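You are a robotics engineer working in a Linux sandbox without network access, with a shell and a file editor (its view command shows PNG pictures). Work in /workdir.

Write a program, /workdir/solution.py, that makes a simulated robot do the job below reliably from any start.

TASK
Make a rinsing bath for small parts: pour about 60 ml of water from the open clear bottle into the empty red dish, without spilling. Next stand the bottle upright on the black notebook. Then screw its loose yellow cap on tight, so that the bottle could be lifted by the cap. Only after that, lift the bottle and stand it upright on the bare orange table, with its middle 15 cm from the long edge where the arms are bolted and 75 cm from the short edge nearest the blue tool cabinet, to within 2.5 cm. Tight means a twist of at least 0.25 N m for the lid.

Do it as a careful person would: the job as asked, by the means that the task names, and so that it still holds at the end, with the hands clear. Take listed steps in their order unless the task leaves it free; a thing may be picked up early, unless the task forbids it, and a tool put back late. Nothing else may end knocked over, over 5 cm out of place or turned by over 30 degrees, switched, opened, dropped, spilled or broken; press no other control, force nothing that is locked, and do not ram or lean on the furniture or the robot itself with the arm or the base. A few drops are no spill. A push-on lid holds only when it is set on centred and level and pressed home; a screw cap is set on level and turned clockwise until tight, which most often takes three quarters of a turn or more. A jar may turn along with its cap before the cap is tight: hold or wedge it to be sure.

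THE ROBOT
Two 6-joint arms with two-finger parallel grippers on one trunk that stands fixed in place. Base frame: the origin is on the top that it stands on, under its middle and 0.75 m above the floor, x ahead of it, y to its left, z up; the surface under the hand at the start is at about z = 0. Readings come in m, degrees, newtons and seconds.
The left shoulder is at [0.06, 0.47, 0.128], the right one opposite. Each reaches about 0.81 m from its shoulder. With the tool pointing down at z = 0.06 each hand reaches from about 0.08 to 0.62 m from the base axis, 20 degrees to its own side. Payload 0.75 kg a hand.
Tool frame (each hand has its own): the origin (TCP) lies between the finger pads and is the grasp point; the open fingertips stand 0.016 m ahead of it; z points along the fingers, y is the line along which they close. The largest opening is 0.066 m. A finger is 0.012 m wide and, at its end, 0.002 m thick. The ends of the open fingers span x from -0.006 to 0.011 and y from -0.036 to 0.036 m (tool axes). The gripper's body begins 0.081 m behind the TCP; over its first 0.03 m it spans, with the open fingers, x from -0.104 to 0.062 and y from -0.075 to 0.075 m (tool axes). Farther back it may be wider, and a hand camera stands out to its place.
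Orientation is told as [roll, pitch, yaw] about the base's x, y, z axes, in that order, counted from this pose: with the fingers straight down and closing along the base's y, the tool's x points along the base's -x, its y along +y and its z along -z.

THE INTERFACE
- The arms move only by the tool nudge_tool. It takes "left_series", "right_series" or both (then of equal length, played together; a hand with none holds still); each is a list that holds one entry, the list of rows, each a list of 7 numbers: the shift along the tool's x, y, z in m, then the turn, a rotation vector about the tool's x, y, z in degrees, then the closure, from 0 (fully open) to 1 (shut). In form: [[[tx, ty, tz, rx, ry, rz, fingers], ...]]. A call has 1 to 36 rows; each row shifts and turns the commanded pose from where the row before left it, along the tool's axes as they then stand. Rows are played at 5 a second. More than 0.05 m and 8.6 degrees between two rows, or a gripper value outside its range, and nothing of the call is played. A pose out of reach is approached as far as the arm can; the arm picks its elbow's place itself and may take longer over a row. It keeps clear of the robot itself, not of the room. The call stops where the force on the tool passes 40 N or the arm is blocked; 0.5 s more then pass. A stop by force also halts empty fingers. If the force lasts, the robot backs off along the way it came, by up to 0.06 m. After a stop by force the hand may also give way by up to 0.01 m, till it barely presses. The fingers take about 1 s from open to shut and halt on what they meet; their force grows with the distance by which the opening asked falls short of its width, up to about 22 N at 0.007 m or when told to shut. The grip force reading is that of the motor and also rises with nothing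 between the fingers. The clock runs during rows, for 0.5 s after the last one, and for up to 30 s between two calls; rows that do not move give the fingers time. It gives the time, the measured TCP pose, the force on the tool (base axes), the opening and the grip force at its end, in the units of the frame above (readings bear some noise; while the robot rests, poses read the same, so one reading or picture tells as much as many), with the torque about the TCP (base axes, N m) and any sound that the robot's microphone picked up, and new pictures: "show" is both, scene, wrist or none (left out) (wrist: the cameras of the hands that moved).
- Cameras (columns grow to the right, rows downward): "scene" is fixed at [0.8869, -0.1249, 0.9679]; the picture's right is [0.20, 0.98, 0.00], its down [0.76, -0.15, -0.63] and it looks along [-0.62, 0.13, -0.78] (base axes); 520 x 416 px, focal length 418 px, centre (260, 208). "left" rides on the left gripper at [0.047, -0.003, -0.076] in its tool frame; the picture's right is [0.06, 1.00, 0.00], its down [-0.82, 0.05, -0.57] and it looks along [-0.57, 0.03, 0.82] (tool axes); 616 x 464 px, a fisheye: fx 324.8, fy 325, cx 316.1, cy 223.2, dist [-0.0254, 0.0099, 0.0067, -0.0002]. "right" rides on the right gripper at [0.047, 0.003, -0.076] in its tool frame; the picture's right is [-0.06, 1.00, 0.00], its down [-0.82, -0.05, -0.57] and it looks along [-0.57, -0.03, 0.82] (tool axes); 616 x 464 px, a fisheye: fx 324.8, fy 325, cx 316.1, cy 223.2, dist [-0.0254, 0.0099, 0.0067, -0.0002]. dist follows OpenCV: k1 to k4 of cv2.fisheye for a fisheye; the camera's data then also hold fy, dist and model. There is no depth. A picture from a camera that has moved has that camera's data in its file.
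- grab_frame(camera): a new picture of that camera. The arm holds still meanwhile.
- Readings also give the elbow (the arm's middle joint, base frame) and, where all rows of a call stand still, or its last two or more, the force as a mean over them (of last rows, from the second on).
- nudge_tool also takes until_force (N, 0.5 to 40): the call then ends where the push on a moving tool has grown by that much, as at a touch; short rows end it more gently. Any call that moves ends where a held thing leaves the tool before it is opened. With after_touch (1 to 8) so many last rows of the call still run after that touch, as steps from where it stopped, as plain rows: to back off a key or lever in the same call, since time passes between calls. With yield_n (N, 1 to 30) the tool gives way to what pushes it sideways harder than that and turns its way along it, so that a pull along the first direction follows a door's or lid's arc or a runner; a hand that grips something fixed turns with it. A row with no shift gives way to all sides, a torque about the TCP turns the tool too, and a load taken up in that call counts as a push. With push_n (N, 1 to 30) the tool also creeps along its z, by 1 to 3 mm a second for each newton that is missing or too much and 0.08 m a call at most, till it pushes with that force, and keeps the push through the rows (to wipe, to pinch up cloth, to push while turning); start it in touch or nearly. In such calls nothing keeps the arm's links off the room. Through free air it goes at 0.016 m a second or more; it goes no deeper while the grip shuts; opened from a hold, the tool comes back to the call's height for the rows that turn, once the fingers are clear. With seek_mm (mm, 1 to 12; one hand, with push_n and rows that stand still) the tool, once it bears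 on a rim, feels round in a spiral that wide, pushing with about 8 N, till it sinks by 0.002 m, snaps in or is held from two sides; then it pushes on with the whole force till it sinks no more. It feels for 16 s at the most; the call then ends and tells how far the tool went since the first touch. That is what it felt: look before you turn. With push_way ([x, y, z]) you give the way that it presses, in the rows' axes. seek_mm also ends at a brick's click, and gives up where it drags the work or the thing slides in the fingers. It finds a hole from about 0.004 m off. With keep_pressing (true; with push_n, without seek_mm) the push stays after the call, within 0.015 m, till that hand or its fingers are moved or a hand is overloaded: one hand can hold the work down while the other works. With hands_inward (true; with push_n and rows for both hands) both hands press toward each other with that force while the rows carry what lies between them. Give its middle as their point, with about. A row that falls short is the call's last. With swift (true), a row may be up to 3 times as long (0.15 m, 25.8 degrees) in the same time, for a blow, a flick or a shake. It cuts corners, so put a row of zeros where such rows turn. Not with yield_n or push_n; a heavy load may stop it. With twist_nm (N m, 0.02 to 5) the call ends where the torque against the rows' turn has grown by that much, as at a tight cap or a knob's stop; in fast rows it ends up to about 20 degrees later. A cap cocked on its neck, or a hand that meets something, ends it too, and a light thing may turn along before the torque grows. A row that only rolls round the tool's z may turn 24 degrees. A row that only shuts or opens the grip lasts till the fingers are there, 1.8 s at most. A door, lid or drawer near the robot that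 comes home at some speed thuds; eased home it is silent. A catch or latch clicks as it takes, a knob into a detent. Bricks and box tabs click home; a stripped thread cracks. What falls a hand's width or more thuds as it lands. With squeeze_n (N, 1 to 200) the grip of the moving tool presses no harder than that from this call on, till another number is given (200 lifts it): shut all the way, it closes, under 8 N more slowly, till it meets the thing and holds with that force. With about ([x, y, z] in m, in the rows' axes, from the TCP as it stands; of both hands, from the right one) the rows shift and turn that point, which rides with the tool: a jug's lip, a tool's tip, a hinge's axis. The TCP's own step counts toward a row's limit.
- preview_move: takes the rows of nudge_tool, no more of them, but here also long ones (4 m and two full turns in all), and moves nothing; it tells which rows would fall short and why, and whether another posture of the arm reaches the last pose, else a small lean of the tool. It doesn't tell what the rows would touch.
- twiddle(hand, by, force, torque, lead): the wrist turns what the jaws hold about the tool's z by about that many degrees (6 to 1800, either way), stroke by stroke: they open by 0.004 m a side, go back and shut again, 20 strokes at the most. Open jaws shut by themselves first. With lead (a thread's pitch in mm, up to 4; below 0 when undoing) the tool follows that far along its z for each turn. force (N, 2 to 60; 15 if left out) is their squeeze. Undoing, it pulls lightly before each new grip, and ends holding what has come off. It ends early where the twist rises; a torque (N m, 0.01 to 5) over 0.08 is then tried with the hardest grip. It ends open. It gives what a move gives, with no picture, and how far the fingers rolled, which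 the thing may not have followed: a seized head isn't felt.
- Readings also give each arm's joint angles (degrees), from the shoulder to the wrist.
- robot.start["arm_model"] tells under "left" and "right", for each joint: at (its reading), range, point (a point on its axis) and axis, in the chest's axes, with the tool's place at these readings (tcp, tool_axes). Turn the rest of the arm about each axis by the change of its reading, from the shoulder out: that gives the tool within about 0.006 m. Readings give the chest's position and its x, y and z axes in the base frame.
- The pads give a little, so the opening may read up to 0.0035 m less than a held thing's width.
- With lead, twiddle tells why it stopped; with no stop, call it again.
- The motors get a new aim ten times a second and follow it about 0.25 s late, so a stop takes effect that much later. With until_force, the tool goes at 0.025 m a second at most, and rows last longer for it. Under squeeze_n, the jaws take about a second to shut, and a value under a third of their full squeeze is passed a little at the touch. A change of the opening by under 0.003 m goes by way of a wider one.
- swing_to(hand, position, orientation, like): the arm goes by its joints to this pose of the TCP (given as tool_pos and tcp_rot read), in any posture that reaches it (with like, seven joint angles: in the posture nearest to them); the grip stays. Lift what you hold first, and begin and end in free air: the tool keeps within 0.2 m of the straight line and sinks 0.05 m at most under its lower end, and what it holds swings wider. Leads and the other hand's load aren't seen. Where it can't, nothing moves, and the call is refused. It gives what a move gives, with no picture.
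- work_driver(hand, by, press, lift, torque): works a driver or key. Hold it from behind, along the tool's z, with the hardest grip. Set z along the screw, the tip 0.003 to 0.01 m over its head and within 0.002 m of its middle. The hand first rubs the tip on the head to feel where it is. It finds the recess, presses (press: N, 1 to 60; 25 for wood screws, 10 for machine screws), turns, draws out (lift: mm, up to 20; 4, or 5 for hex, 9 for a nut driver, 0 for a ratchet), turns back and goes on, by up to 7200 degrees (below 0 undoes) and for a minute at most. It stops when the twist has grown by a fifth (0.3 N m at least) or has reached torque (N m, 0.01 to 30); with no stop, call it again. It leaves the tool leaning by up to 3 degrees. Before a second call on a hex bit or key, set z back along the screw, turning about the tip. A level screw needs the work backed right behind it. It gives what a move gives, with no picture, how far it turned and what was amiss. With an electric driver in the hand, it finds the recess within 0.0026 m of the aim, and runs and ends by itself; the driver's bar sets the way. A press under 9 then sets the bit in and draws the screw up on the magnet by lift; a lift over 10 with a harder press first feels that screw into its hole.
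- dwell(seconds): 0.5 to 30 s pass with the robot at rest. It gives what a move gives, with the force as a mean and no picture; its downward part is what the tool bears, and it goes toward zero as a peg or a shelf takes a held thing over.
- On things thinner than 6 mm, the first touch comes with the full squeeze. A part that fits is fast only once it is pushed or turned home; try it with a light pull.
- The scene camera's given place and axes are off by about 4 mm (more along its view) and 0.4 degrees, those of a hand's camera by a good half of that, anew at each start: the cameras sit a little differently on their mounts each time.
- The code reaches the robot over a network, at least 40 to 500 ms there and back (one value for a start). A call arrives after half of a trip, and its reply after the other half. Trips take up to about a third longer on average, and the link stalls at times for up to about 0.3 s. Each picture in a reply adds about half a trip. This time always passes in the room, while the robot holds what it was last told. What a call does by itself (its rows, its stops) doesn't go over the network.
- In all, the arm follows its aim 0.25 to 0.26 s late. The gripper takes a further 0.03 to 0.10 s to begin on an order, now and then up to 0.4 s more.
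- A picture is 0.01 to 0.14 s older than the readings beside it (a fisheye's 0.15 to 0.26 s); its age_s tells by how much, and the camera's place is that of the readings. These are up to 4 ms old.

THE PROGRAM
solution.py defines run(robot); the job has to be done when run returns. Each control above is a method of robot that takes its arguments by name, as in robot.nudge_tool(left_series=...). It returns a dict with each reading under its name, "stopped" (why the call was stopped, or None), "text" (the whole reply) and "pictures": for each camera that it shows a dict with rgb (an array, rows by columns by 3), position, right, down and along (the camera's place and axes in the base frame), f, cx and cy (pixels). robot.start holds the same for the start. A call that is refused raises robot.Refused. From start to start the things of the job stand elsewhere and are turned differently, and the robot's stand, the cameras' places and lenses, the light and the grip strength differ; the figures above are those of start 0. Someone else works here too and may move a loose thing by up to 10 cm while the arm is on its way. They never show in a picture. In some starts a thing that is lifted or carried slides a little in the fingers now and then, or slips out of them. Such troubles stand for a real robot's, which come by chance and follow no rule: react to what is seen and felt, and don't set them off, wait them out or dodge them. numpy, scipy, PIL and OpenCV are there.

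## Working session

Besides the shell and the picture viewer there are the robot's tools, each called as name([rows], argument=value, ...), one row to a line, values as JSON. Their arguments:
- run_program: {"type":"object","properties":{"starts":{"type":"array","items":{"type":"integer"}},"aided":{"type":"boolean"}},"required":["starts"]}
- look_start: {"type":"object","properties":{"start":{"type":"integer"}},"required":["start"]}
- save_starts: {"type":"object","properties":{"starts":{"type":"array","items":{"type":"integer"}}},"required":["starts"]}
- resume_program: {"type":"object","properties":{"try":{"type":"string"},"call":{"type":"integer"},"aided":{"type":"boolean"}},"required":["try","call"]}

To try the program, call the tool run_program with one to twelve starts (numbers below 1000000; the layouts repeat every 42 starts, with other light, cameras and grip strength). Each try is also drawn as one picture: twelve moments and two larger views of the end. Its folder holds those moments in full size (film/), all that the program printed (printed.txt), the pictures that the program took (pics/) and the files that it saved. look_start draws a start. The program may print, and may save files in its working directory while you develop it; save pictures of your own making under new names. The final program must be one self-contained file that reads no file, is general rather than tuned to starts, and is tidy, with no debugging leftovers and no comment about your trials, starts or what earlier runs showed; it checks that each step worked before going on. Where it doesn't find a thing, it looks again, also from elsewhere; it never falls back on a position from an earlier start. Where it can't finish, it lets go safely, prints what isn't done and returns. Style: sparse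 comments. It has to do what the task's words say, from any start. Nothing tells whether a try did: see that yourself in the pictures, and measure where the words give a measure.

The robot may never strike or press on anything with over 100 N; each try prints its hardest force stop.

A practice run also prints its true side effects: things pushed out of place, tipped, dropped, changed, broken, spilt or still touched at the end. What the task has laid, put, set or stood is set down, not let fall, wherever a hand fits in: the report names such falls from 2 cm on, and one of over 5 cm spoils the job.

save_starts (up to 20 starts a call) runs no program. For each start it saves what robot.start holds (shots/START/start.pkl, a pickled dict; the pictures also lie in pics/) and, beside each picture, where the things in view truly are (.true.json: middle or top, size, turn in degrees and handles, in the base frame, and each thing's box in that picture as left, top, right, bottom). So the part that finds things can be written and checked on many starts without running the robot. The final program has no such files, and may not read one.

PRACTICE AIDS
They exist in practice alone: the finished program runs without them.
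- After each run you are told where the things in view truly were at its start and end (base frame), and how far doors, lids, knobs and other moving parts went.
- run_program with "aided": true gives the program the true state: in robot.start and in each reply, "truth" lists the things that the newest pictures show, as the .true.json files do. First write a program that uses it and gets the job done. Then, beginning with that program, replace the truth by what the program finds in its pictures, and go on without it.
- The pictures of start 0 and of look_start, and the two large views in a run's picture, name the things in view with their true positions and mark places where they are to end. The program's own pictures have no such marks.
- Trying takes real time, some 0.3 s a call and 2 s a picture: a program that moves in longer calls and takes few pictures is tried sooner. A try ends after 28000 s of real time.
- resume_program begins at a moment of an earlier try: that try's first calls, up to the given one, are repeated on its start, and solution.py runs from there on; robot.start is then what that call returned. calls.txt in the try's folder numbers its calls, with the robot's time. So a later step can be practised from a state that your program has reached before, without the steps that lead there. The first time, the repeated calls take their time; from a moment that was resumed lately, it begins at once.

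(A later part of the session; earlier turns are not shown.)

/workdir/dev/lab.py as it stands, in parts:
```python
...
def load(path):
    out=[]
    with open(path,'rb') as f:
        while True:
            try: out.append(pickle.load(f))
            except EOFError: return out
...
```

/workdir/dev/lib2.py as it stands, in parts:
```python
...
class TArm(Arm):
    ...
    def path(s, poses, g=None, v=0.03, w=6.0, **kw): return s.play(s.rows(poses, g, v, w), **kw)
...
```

View /workdir/runs/051_start324/film.png

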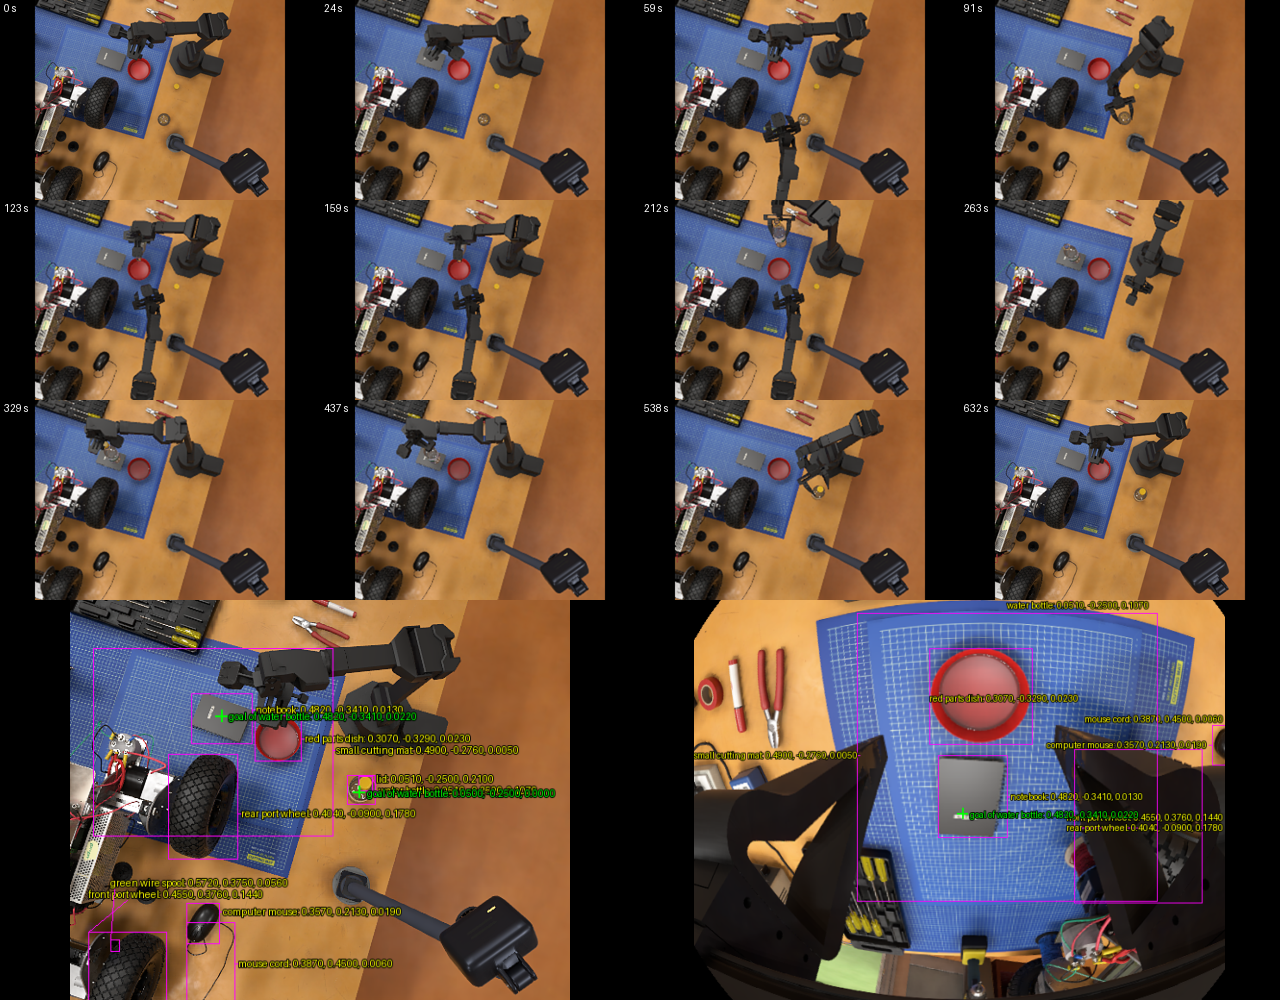

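View /workdir/runs/051_start320/film.png

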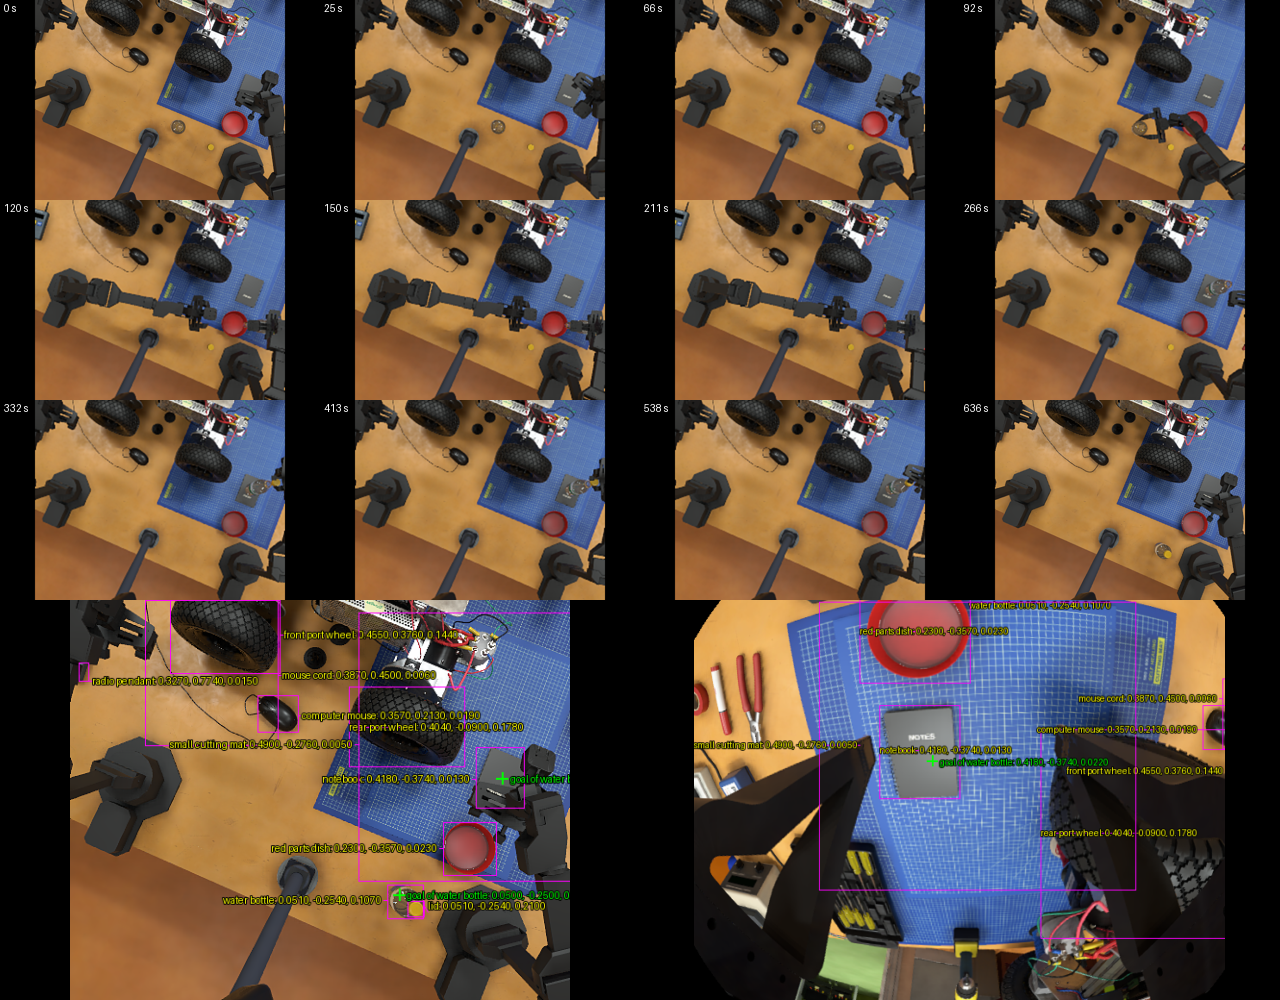

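```bash
cd /workdir && cat > dev/sheet051.py <<'E'
import sys,glob,os,json,cv2,numpy as np
d,lo,out=sys.argv[1],int(sys.argv[2]),sys.argv[3]
fs=[f for f in sorted(glob.glob(d+'/pics/*_right.png')) if int(os.path.basename(f)[:3])>=lo]
ims=[]
for f in fs:
    im=cv2.resize(cv2.imread(f),(200,150),interpolation=cv2.INTER_AREA)
    j=json.load(open(f[:-4]+'.json')); p=j['position']
    cv2.putText(im,os.path.basename(f)[:3]+' %.2f %.2f %.2f'%tuple(p),(2,12),0,0.42,(255,255,255),1)
    ims.append(im)
n=7
while len(ims)%n: ims.append(np.zeros_like(ims[0]))
cv2.imwrite(out,np.vstack([np.hstack(ims[i:i+n]) for i in range(0,len(ims),n)]))
E
python dev/sheet051.py runs/051_start324 200 dev/s324.png; python dev/sheet051.py runs/051_start320 200 dev/s320.png; python dev/sheet051.py runs/051_start313 190 dev/s313.png;  python dev/sheet051.py runs/051_start316 190 dev/s316.png; grep -n "^def \|^class \|    def " solution.py | sed -n 1,140p
```

```text
13:class Failed(Exception):
19:def turn(v):
24:def turn_of(R):
28:def Ry(a):
32:def Rz(a):
36:def tool_axes(heading, down, roll=0.0):
40:def way(heading):
44:def bearing(v):
48:def wrap(a):
52:def norm(v):
56:def flat(v):
60:def circle(radius, z=0.0, n=72):
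65:def grid(centre, half, step):
70:def robust_fit(residual, x, scale, rounds=5):
89:def camera_pose(picture):
94:class Arm:
97:    def __init__(self, robot, side):
110:    def forward(self, q):
116:    def inverse(self, p, R, near):
120:        def corner(a, b):
131:    def pose(self, q):
135:    def solve(self, p, R, near=None):
138:    def facing(self, p, down=90.0, roll=0.0):
143:    def sideways(self, p, down):
151:    def polar(self, radius, heading, z):
154:    def outside(self, p, radius):
159:    def over(self, p, z):
164:    def margin(self, q):
169:    def read(self, reply):
179:    def resync(self):
183:    def aim(self):
186:    def line(self, poses, step=0.03, swing=6.0):
197:    def arc(self, *stations, step=0.03, swing=7.0):
207:    def play(self, path):
227:    def anchor(self):
233:    def follow(self, path):
237:    def go(self, p, R=None, step=0.03, swing=6.0):
240:    def learn(self, share=1.0):
243:    def settle(self, tries=2, within=0.0015):
251:    def levers(self):
256:    def coax(self, miss, within=0.0005):
264:    def steer(self, p):
270:    def descend(self, p):
280:    def roll(self, angle, swing=8.0):
283:    def touch_down(self, depth, step=0.002):
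297:    def creep_to(self, height):
302:    def press(self, newtons):
315:    def ease(self):
319:    def grip(self, closure):
323:    def wait(self, seconds):
326:    def picture(self):
329:    def learn_mount(self, picture):
336:    def joints_at(self, picture, near):
341:    def camera(self, q):
345:    def look(self):
360:class View:
363:    def __init__(self, picture, c, R, width=OPEN):
373:    def hide(self, points):
378:    def project(self, points):
384:    def scale(self, point):
388:    def red(self):
392:    def yellow(self):
396:    def gold(self):
400:    def grey(self):
405:def sample(img, uv):
412:def blur(img, sigma):
416:def silhouette(view, centre, points, n=72):
428:def outward(uv):
434:def summit(t, score):
442:def trace(view, feature, uv, reach, ridge):
454:def placed(pose, points):
458:def fit_curve(view, feature, curve, pose, free, reach, least, ridge=False, use=None):
472:        def miss(trial):
479:def search(view, feature, centres, inside, outside=None):
481:    def mean(points):
505:def fit_dish(view, *poses, reach=12):
513:def find_dish(view, near, half, rise=0.0):
527:def water_in(view, rim):
538:def cap_outline(view):
542:def fit_cap(view, centre, free=range(3), reach=8):
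549:def fit_cap_top(view, centre, free, least):
556:def find_cap(view, near, half, free=(0, 1)):
573:def find_cap_side(view, near):
578:    def fit(depth, free):
590:def ring_band(view, centre):
597:def near_side(view, centre, points):
602:def fit_ring(view, centre, free=range(3), reach=8):
608:def find_ring(view, near, half, rise=0.0, free=(0, 1)):
618:def find_ring_side(view, near):
632:class Label:
638:    def __init__(self, view, p, R, hold):
643:    def unroll(self, view, p, R, depth, pitch):
649:    def hold(self, view, p, R):
650:        def match(depth, pitch):
663:def rectangle(half, z=0.0, n=6):
669:def fit_book(view, pose, free=(0, 1, 5)):
672:    def outline(pose):
680:def find_book(view, near, half, turns=range(0, 180, 12), free=(0, 1, 5)):
690:def find_table_edge(view, near, facing):
717:def calibrate(arm, shots):
732:        def misfit(x):
770:class Job:
771:    def __init__(self, robot):
782:    def lookout(self, radius, heading, z, down, roll):
786:    def overlook(self, point):
793:    def look_from(self, q):
797:    def locate(self, name):
812:    def pinpoint(self, fit, guess, rolls, by_size):
831:    def look(self):
838:    def survey(self):
852:    def table_edge(self, shot, lookouts, near, facing):
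862:    def move_eye(self, q):
868:    def sight(self, *names):
883:    def check_place(self, name, fit):
896:    def watch(self, dish):
906:    def gauge(self, near):
916:    def swing(self, p, R, swing=3.0):
923:    def see_hold(self):
932:    def upright(self, foot):
938:    def find_bottle(self):
948:    def take_bottle(self):
976:    def raise_bottle(self):
982:    def bring_bottle(self, foot):
988:    def stand_bottle(self, foot):
998:    def let_go(self):
1017:    def tilt(self, *tilts, swing=3.0):
1026:    def pour(self):
1059:    def spot_on_notebook(self):
1069:    def on_notebook(self, foot, margin):
1073:    def stands_on_notebook(self, margin):
1077:    def stand_on_notebook(self):
1091:    def take_cap(self):
1120:    def centre_on_cap(self, cap):
1131:    def held_cap(self):
1134:    def see_cap(self, on_neck=False):
1145:    def put_cap_on(self):
1165:    def level_cap(self, ring):
1175:    def seat_cap(self, ring, attempt):
1183:    def feel_for_neck(self, ring, attempt):
1198:    def run_cap_down(self):
```

View /workdir/dev/s324.png

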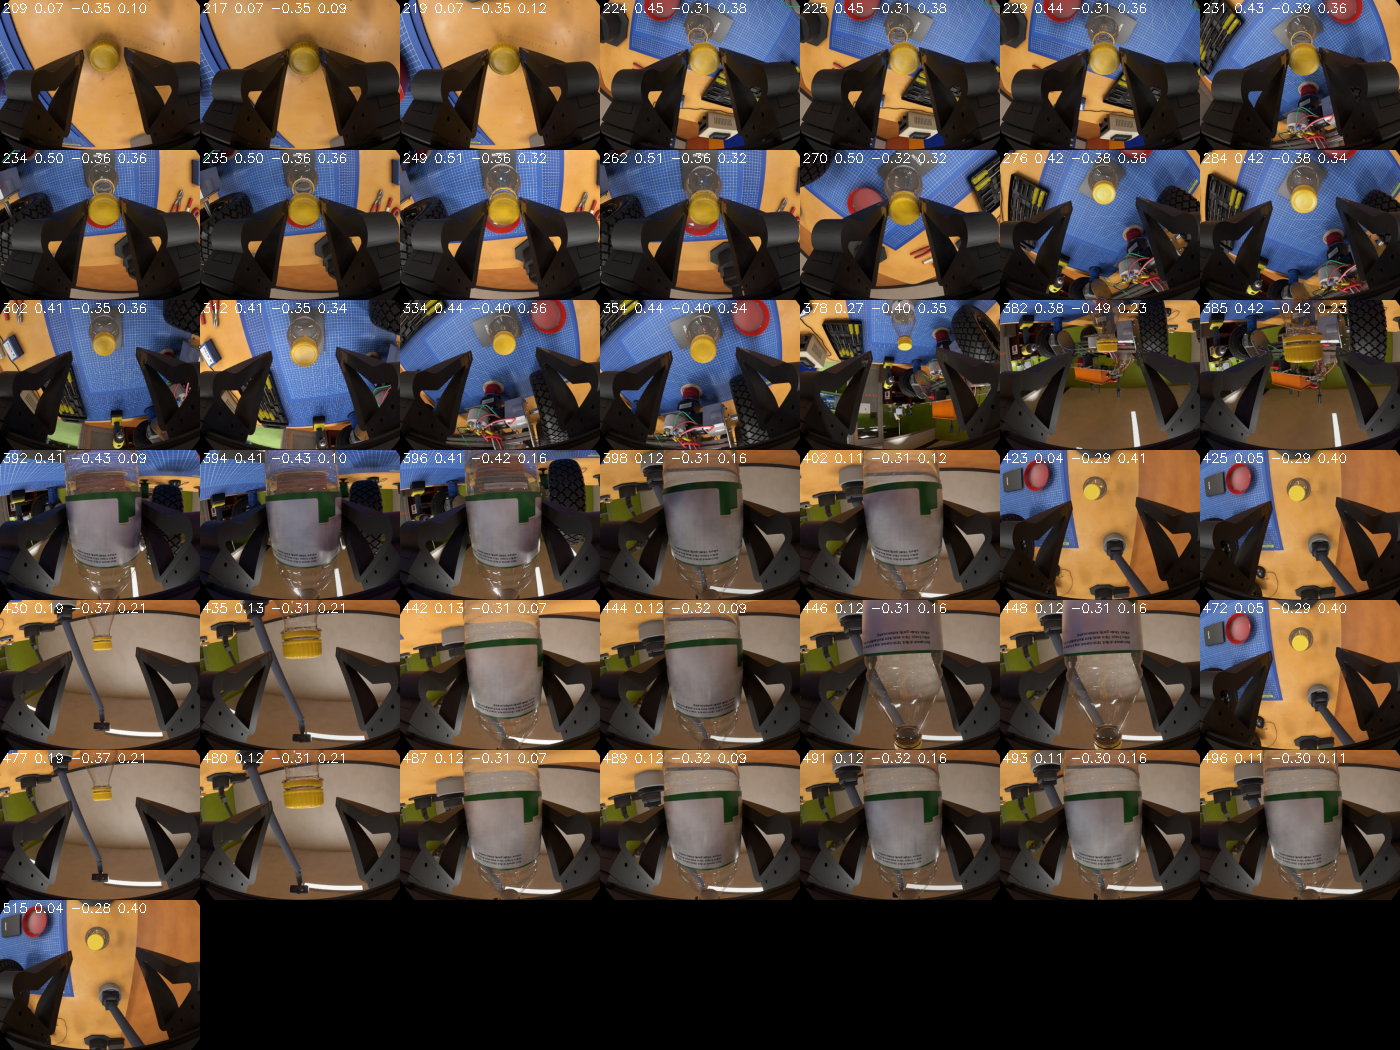

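View /workdir/dev/s320.png

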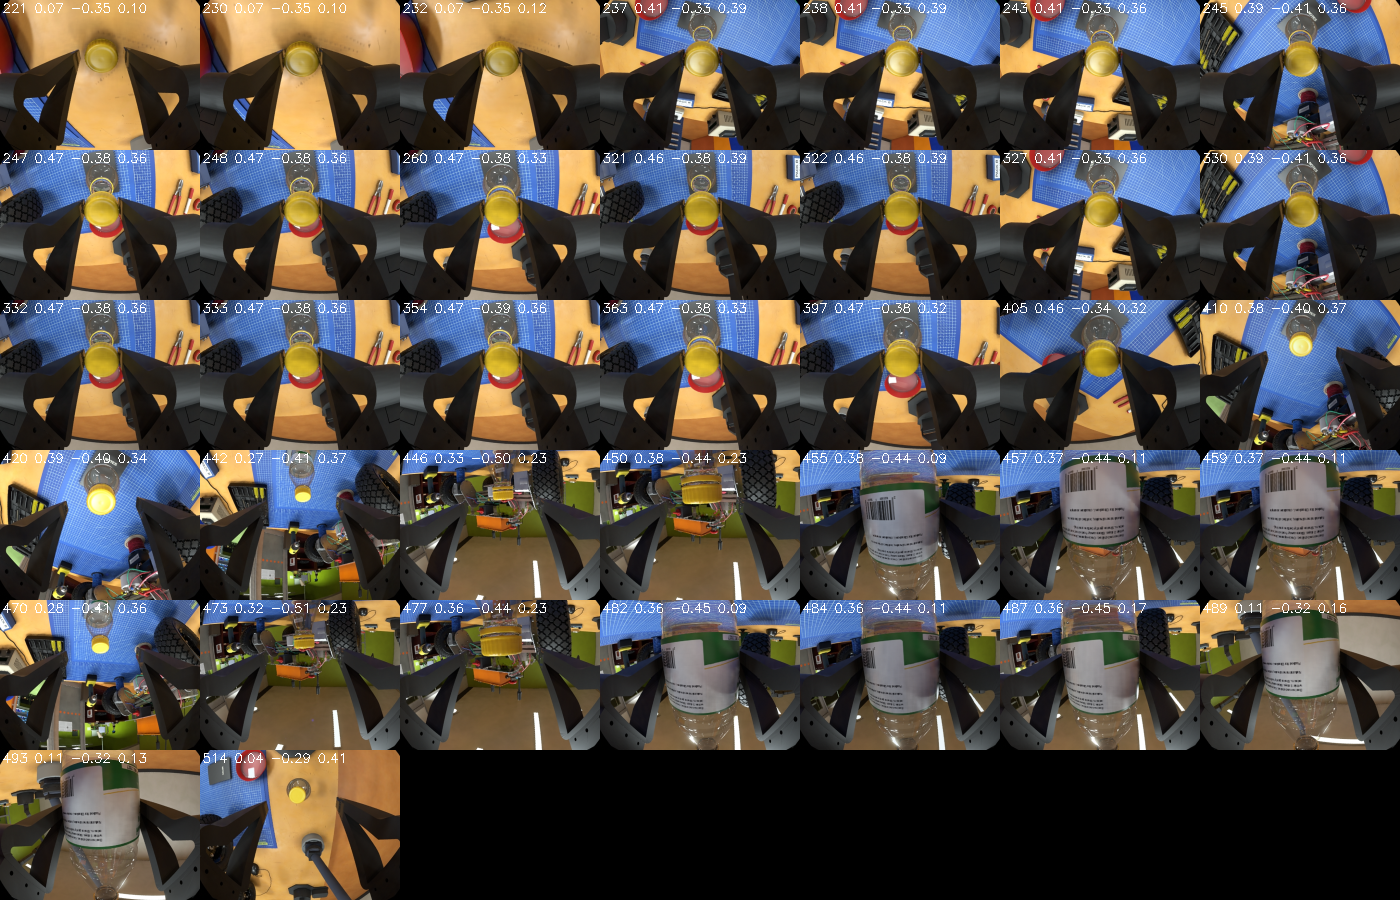

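View /workdir/dev/s313.png

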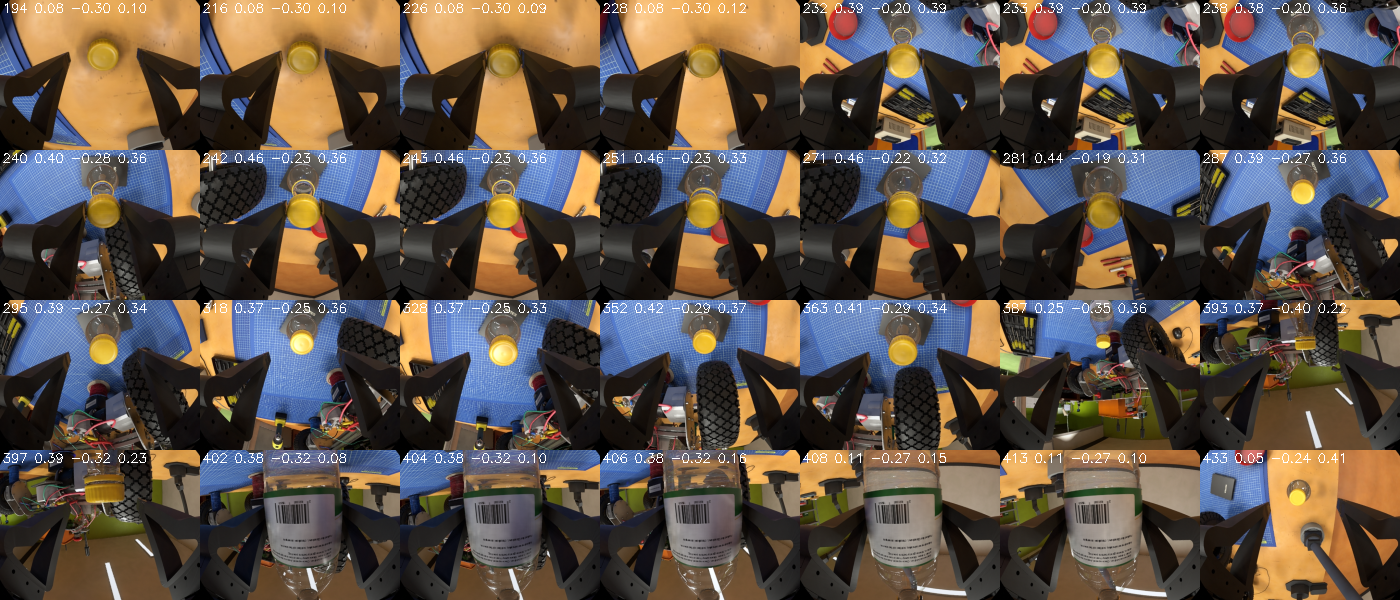

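View /workdir/dev/s316.png

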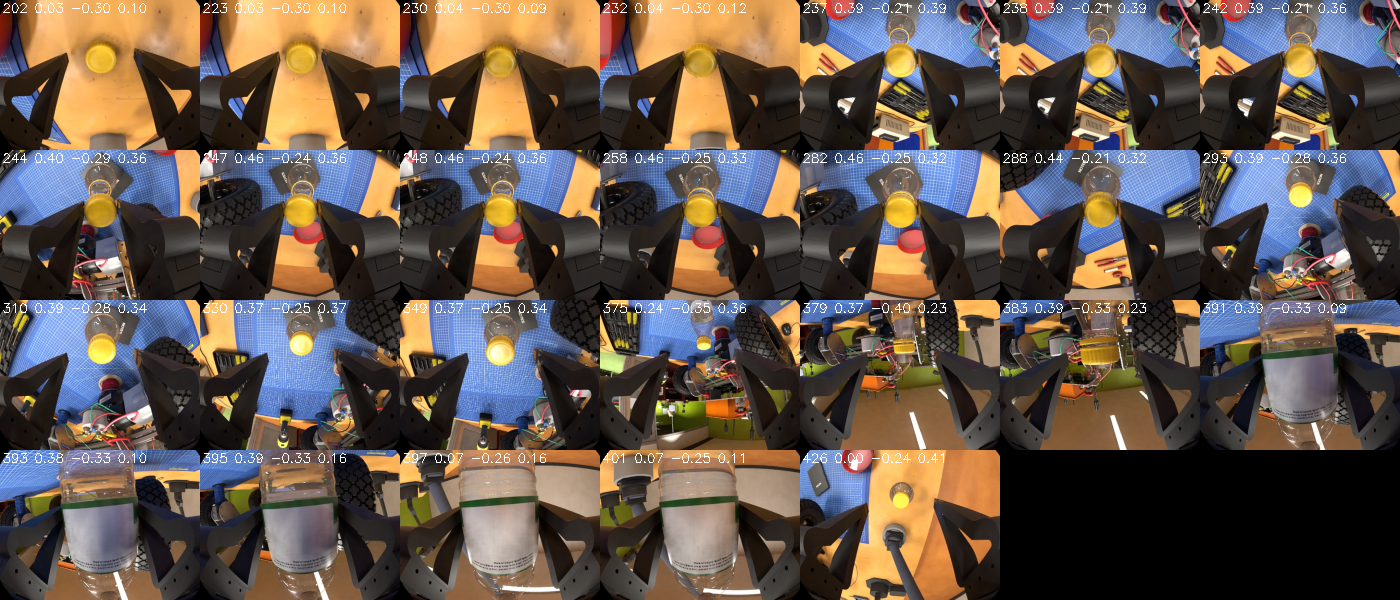

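```bash
cd /workdir && sed -n 1195,1330p solution.py; python dev/sheet051.py runs/051_start322 0 dev/s322.png; python dev/sheet051.py runs/051_start315 170 dev/s315.png
```

```text
            arm.follow([np.r_[goal[:5], -160 + 4 * (-1) ** i]])
        return False

    def run_cap_down(self):
        """Turn the seated cap by most of a turn. False, with the cap turned back, if the thread did not draw it down."""
        arm = self.arm
        arm.press(14)
        self.see_cap(on_neck=True)
        seated = self.places['cap'] = self.held_cap()
        self.held, self.capped = None, True
        for angle in (-60, 45, 150):
            arm.follow(arm.roll(angle, 5))
            arm.press(14)
        self.see_cap(on_neck=True)
        self.places['cap'] = self.held_cap()
        if (seated - self.held_cap())[2] < 0.0012:
            arm.follow(arm.roll(-172, 5))
            self.held, self.capped = 'cap', False
        arm.ease()
        if self.capped:
            arm.grip(0)
        return self.capped

    def centre_over_cap(self, roll):
        arm, cap = self.arm, self.places['cap']
        arm.trim[:] = 0
        arm.go(flat(arm.aim[0]) + UP * max(arm.aim[0][2], cap[2] + 0.065), step=0.008)
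        arm.follow(arm.arc(arm.facing(cap + UP * 0.065, roll=roll), swing=8))
        for half in (0.027, 0.003, 0.003):
            cap = find_cap(arm.look(), cap, half)
            if cap is None:
                raise Failed('the cap is not to be seen on the bottle')
            self.places['cap'] = cap
            if half > 0.01:
                arm.descend(cap + UP * (CAP_HEIGHT + self.fingertip + 0.008))
            elif norm(flat(cap - arm.p)) < 0.001:
                break
            arm.steer(cap)

    def twist_home(self, roll):
        """Turn the cap with the fingertips pressed on its top, which also holds the bottle on the notebook. Gives the twist."""
        arm, twists = self.arm, []
        self.centre_over_cap(roll)
        arm.grip(0.64)
        if not arm.touch_down(0.022):
            raise Failed('the fingers did not meet the cap')
        while np.sum(np.array(twists) > SNUG) < 4 and arm.goal[5] < 130:
            angle = 12 if not twists else 7 if twists[-1] > SNUG else 20
            if not (arm.press(PRESS) and arm.play(arm.roll(arm.goal[5] + angle, 3))):
                break
            twists.append(arm.twist)
        arm.ease()
        arm.go(arm.aim[0] + UP * 0.02, step=0.004)
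        arm.grip(0)
        return max(np.convolve(twists + [0], [0.5, 0.5]))

    def tighten(self):
        for roll, margin in zip((-18, 20, -55, -18, 60, -100), np.linspace(0.07, 0.04, 6)):
            twist = self.twist_home(roll)
            if twist > TIGHT + margin:
                self.places['cap'][2] = BOOK_TOP + RING_HEIGHT
                return
        raise Failed('the cap is not tight')

    def close(self):
        if self.mishaps and not self.stands_on_notebook(0.012):
            self.stand_on_notebook()
        if not self.capped:
            self.take_cap()
            self.put_cap_on()
        self.tighten()

    def carry(self):
        self.take_bottle()
        self.bring_bottle(self.goal - self.overshoot)
        self.stand_bottle(self.goal - self.overshoot)
        miss = flat(self.find_bottle() - self.goal)
        if norm(miss) > 0.014:
            self.overshoot += miss * min(0.7, 0.012 / norm(miss))
            raise Failed('the bottle is not at its place')

    # ---- after a mishap

    def recover(self):
        """Put back what the hand still holds, and take both hands clear."""
        arm = self.arm
        self.mishaps += 1
        if self.held:
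            arm.grip(1)
        if self.held == 'bottle' and arm.width > 0.045:
            if norm(flat(arm.aim[0] - self.taken_from)) > 0.02:
                self.raise_bottle()
                self.move_eye(self.eye.home)
                self.bring_bottle(self.taken_from)
            self.stand_bottle(self.taken_from)
        elif self.held == 'cap' and arm.width > 0.02:
            cap = self.places['cap'] = self.taken_from
            if norm(flat(arm.aim[0] - cap)) > 0.02:
                arm.go(arm.over(arm.aim[0], TRAVEL_HEIGHT), step=0.01)
                arm.follow(arm.arc(*(arm.facing(cap + UP * z) for z in (TRAVEL_HEIGHT, 0.17))))
            arm.follow(arm.arc(arm.facing(cap + UP * (self.cap_in_hand[2] + 0.015)), step=0.01))
            arm.touch_down(0.04, 0.001)
        self.let_go()
        self.move_eye(self.eye.home)

    def set_down(self):
        """Last resort: lower what the hand holds straight down and let go of it."""
        if self.held and self.arm.width > 0.02:
            self.arm.touch_down(0.35)
        self.let_go()


def run(robot):
    job = Job(robot)
    steps = [('look over the table', job.survey),
             ('pour the water into the dish', job.pour),
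             ('stand the bottle on the notebook', job.stand_on_notebook),
             ('screw the cap on tight', job.close),
             ('stand the bottle at its place on the table', job.carry)]
    troubles = []
    while steps and len(troubles) < 8:
        try:
            if troubles:
                job.recover()
            steps[0][1]()
            steps, troubles = steps[1:], []
        except (Failed, robot.Refused) as trouble:
            troubles.append(trouble)
    if not steps:
        job.arm.play(job.arm.arc(job.arm.home))
        return
    for release in (job.recover, job.set_down):
        with suppress(Failed, robot.Refused):
            release()
    print(f"Not done: {'; '.join(what for what, _ in steps)} ({troubles[-1]}).")
```

View /workdir/dev/s315.png

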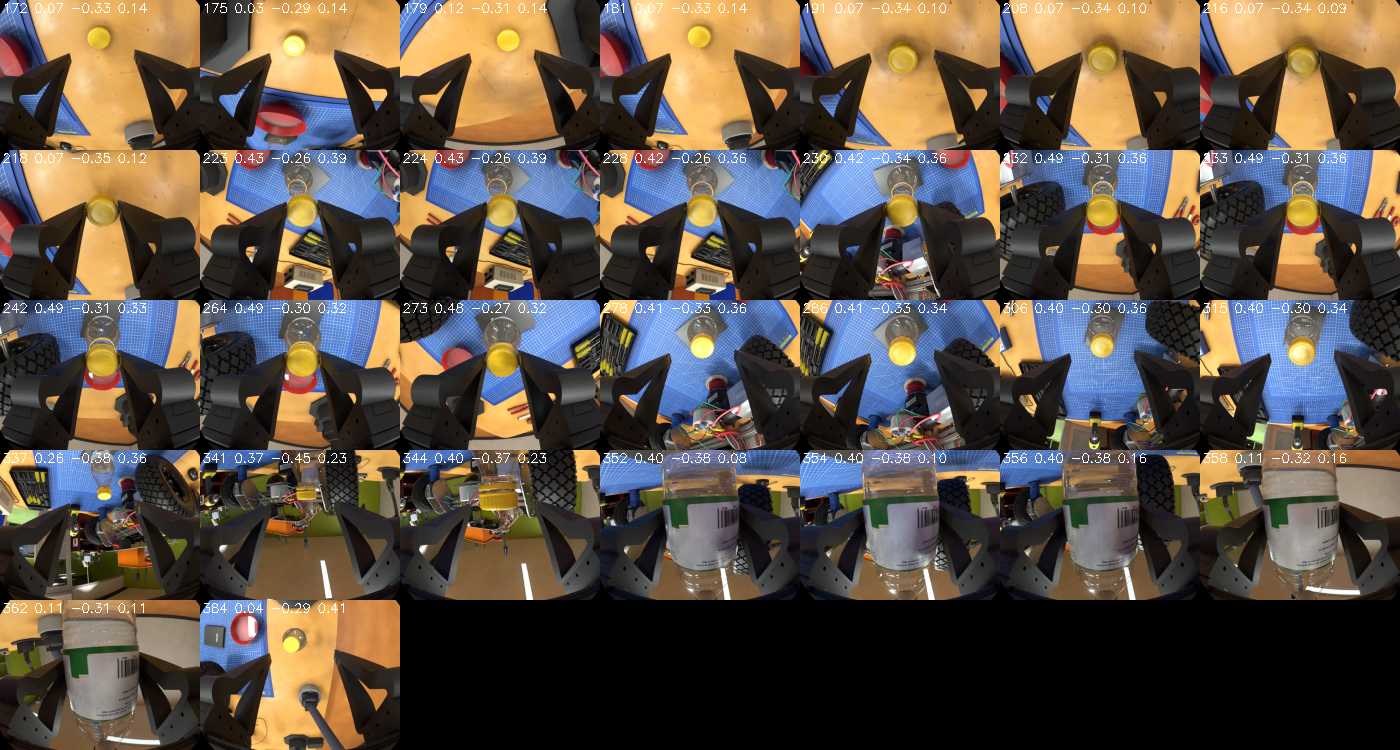

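View /workdir/dev/s322.png

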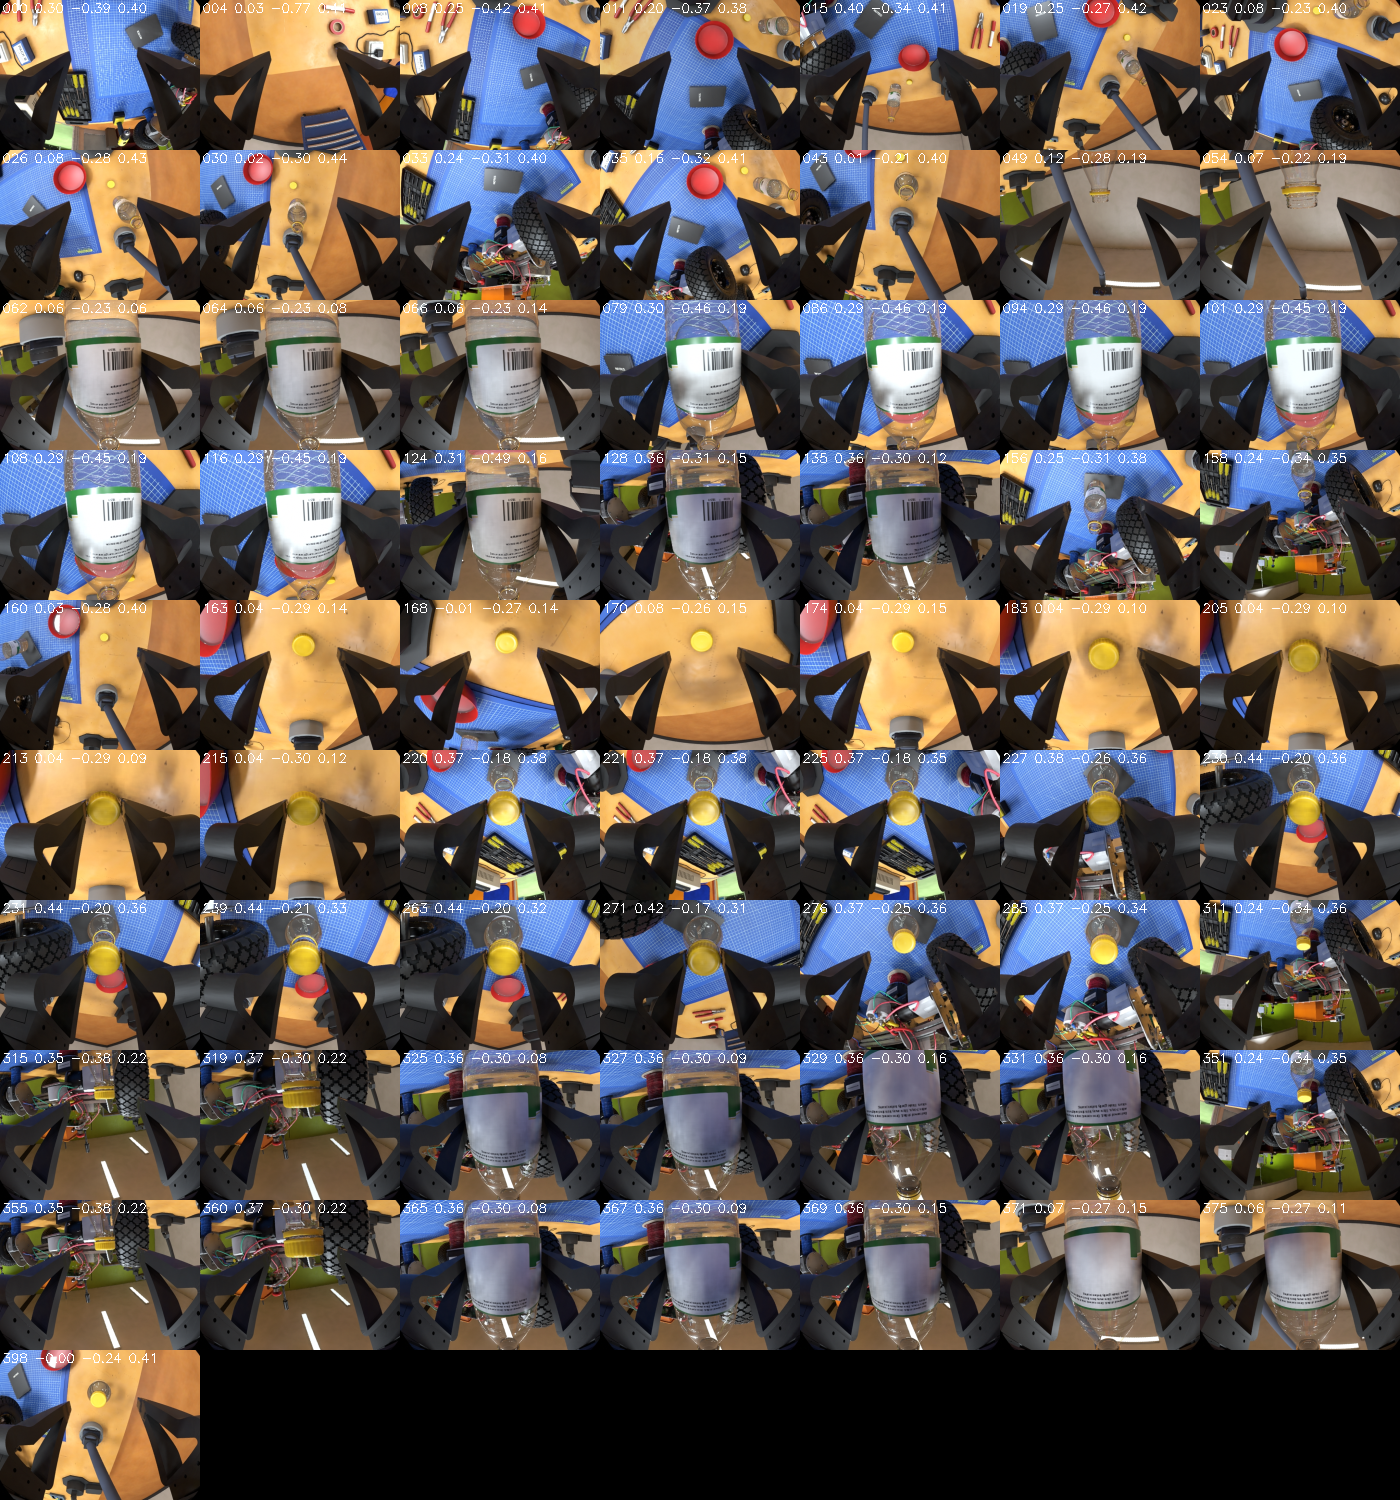

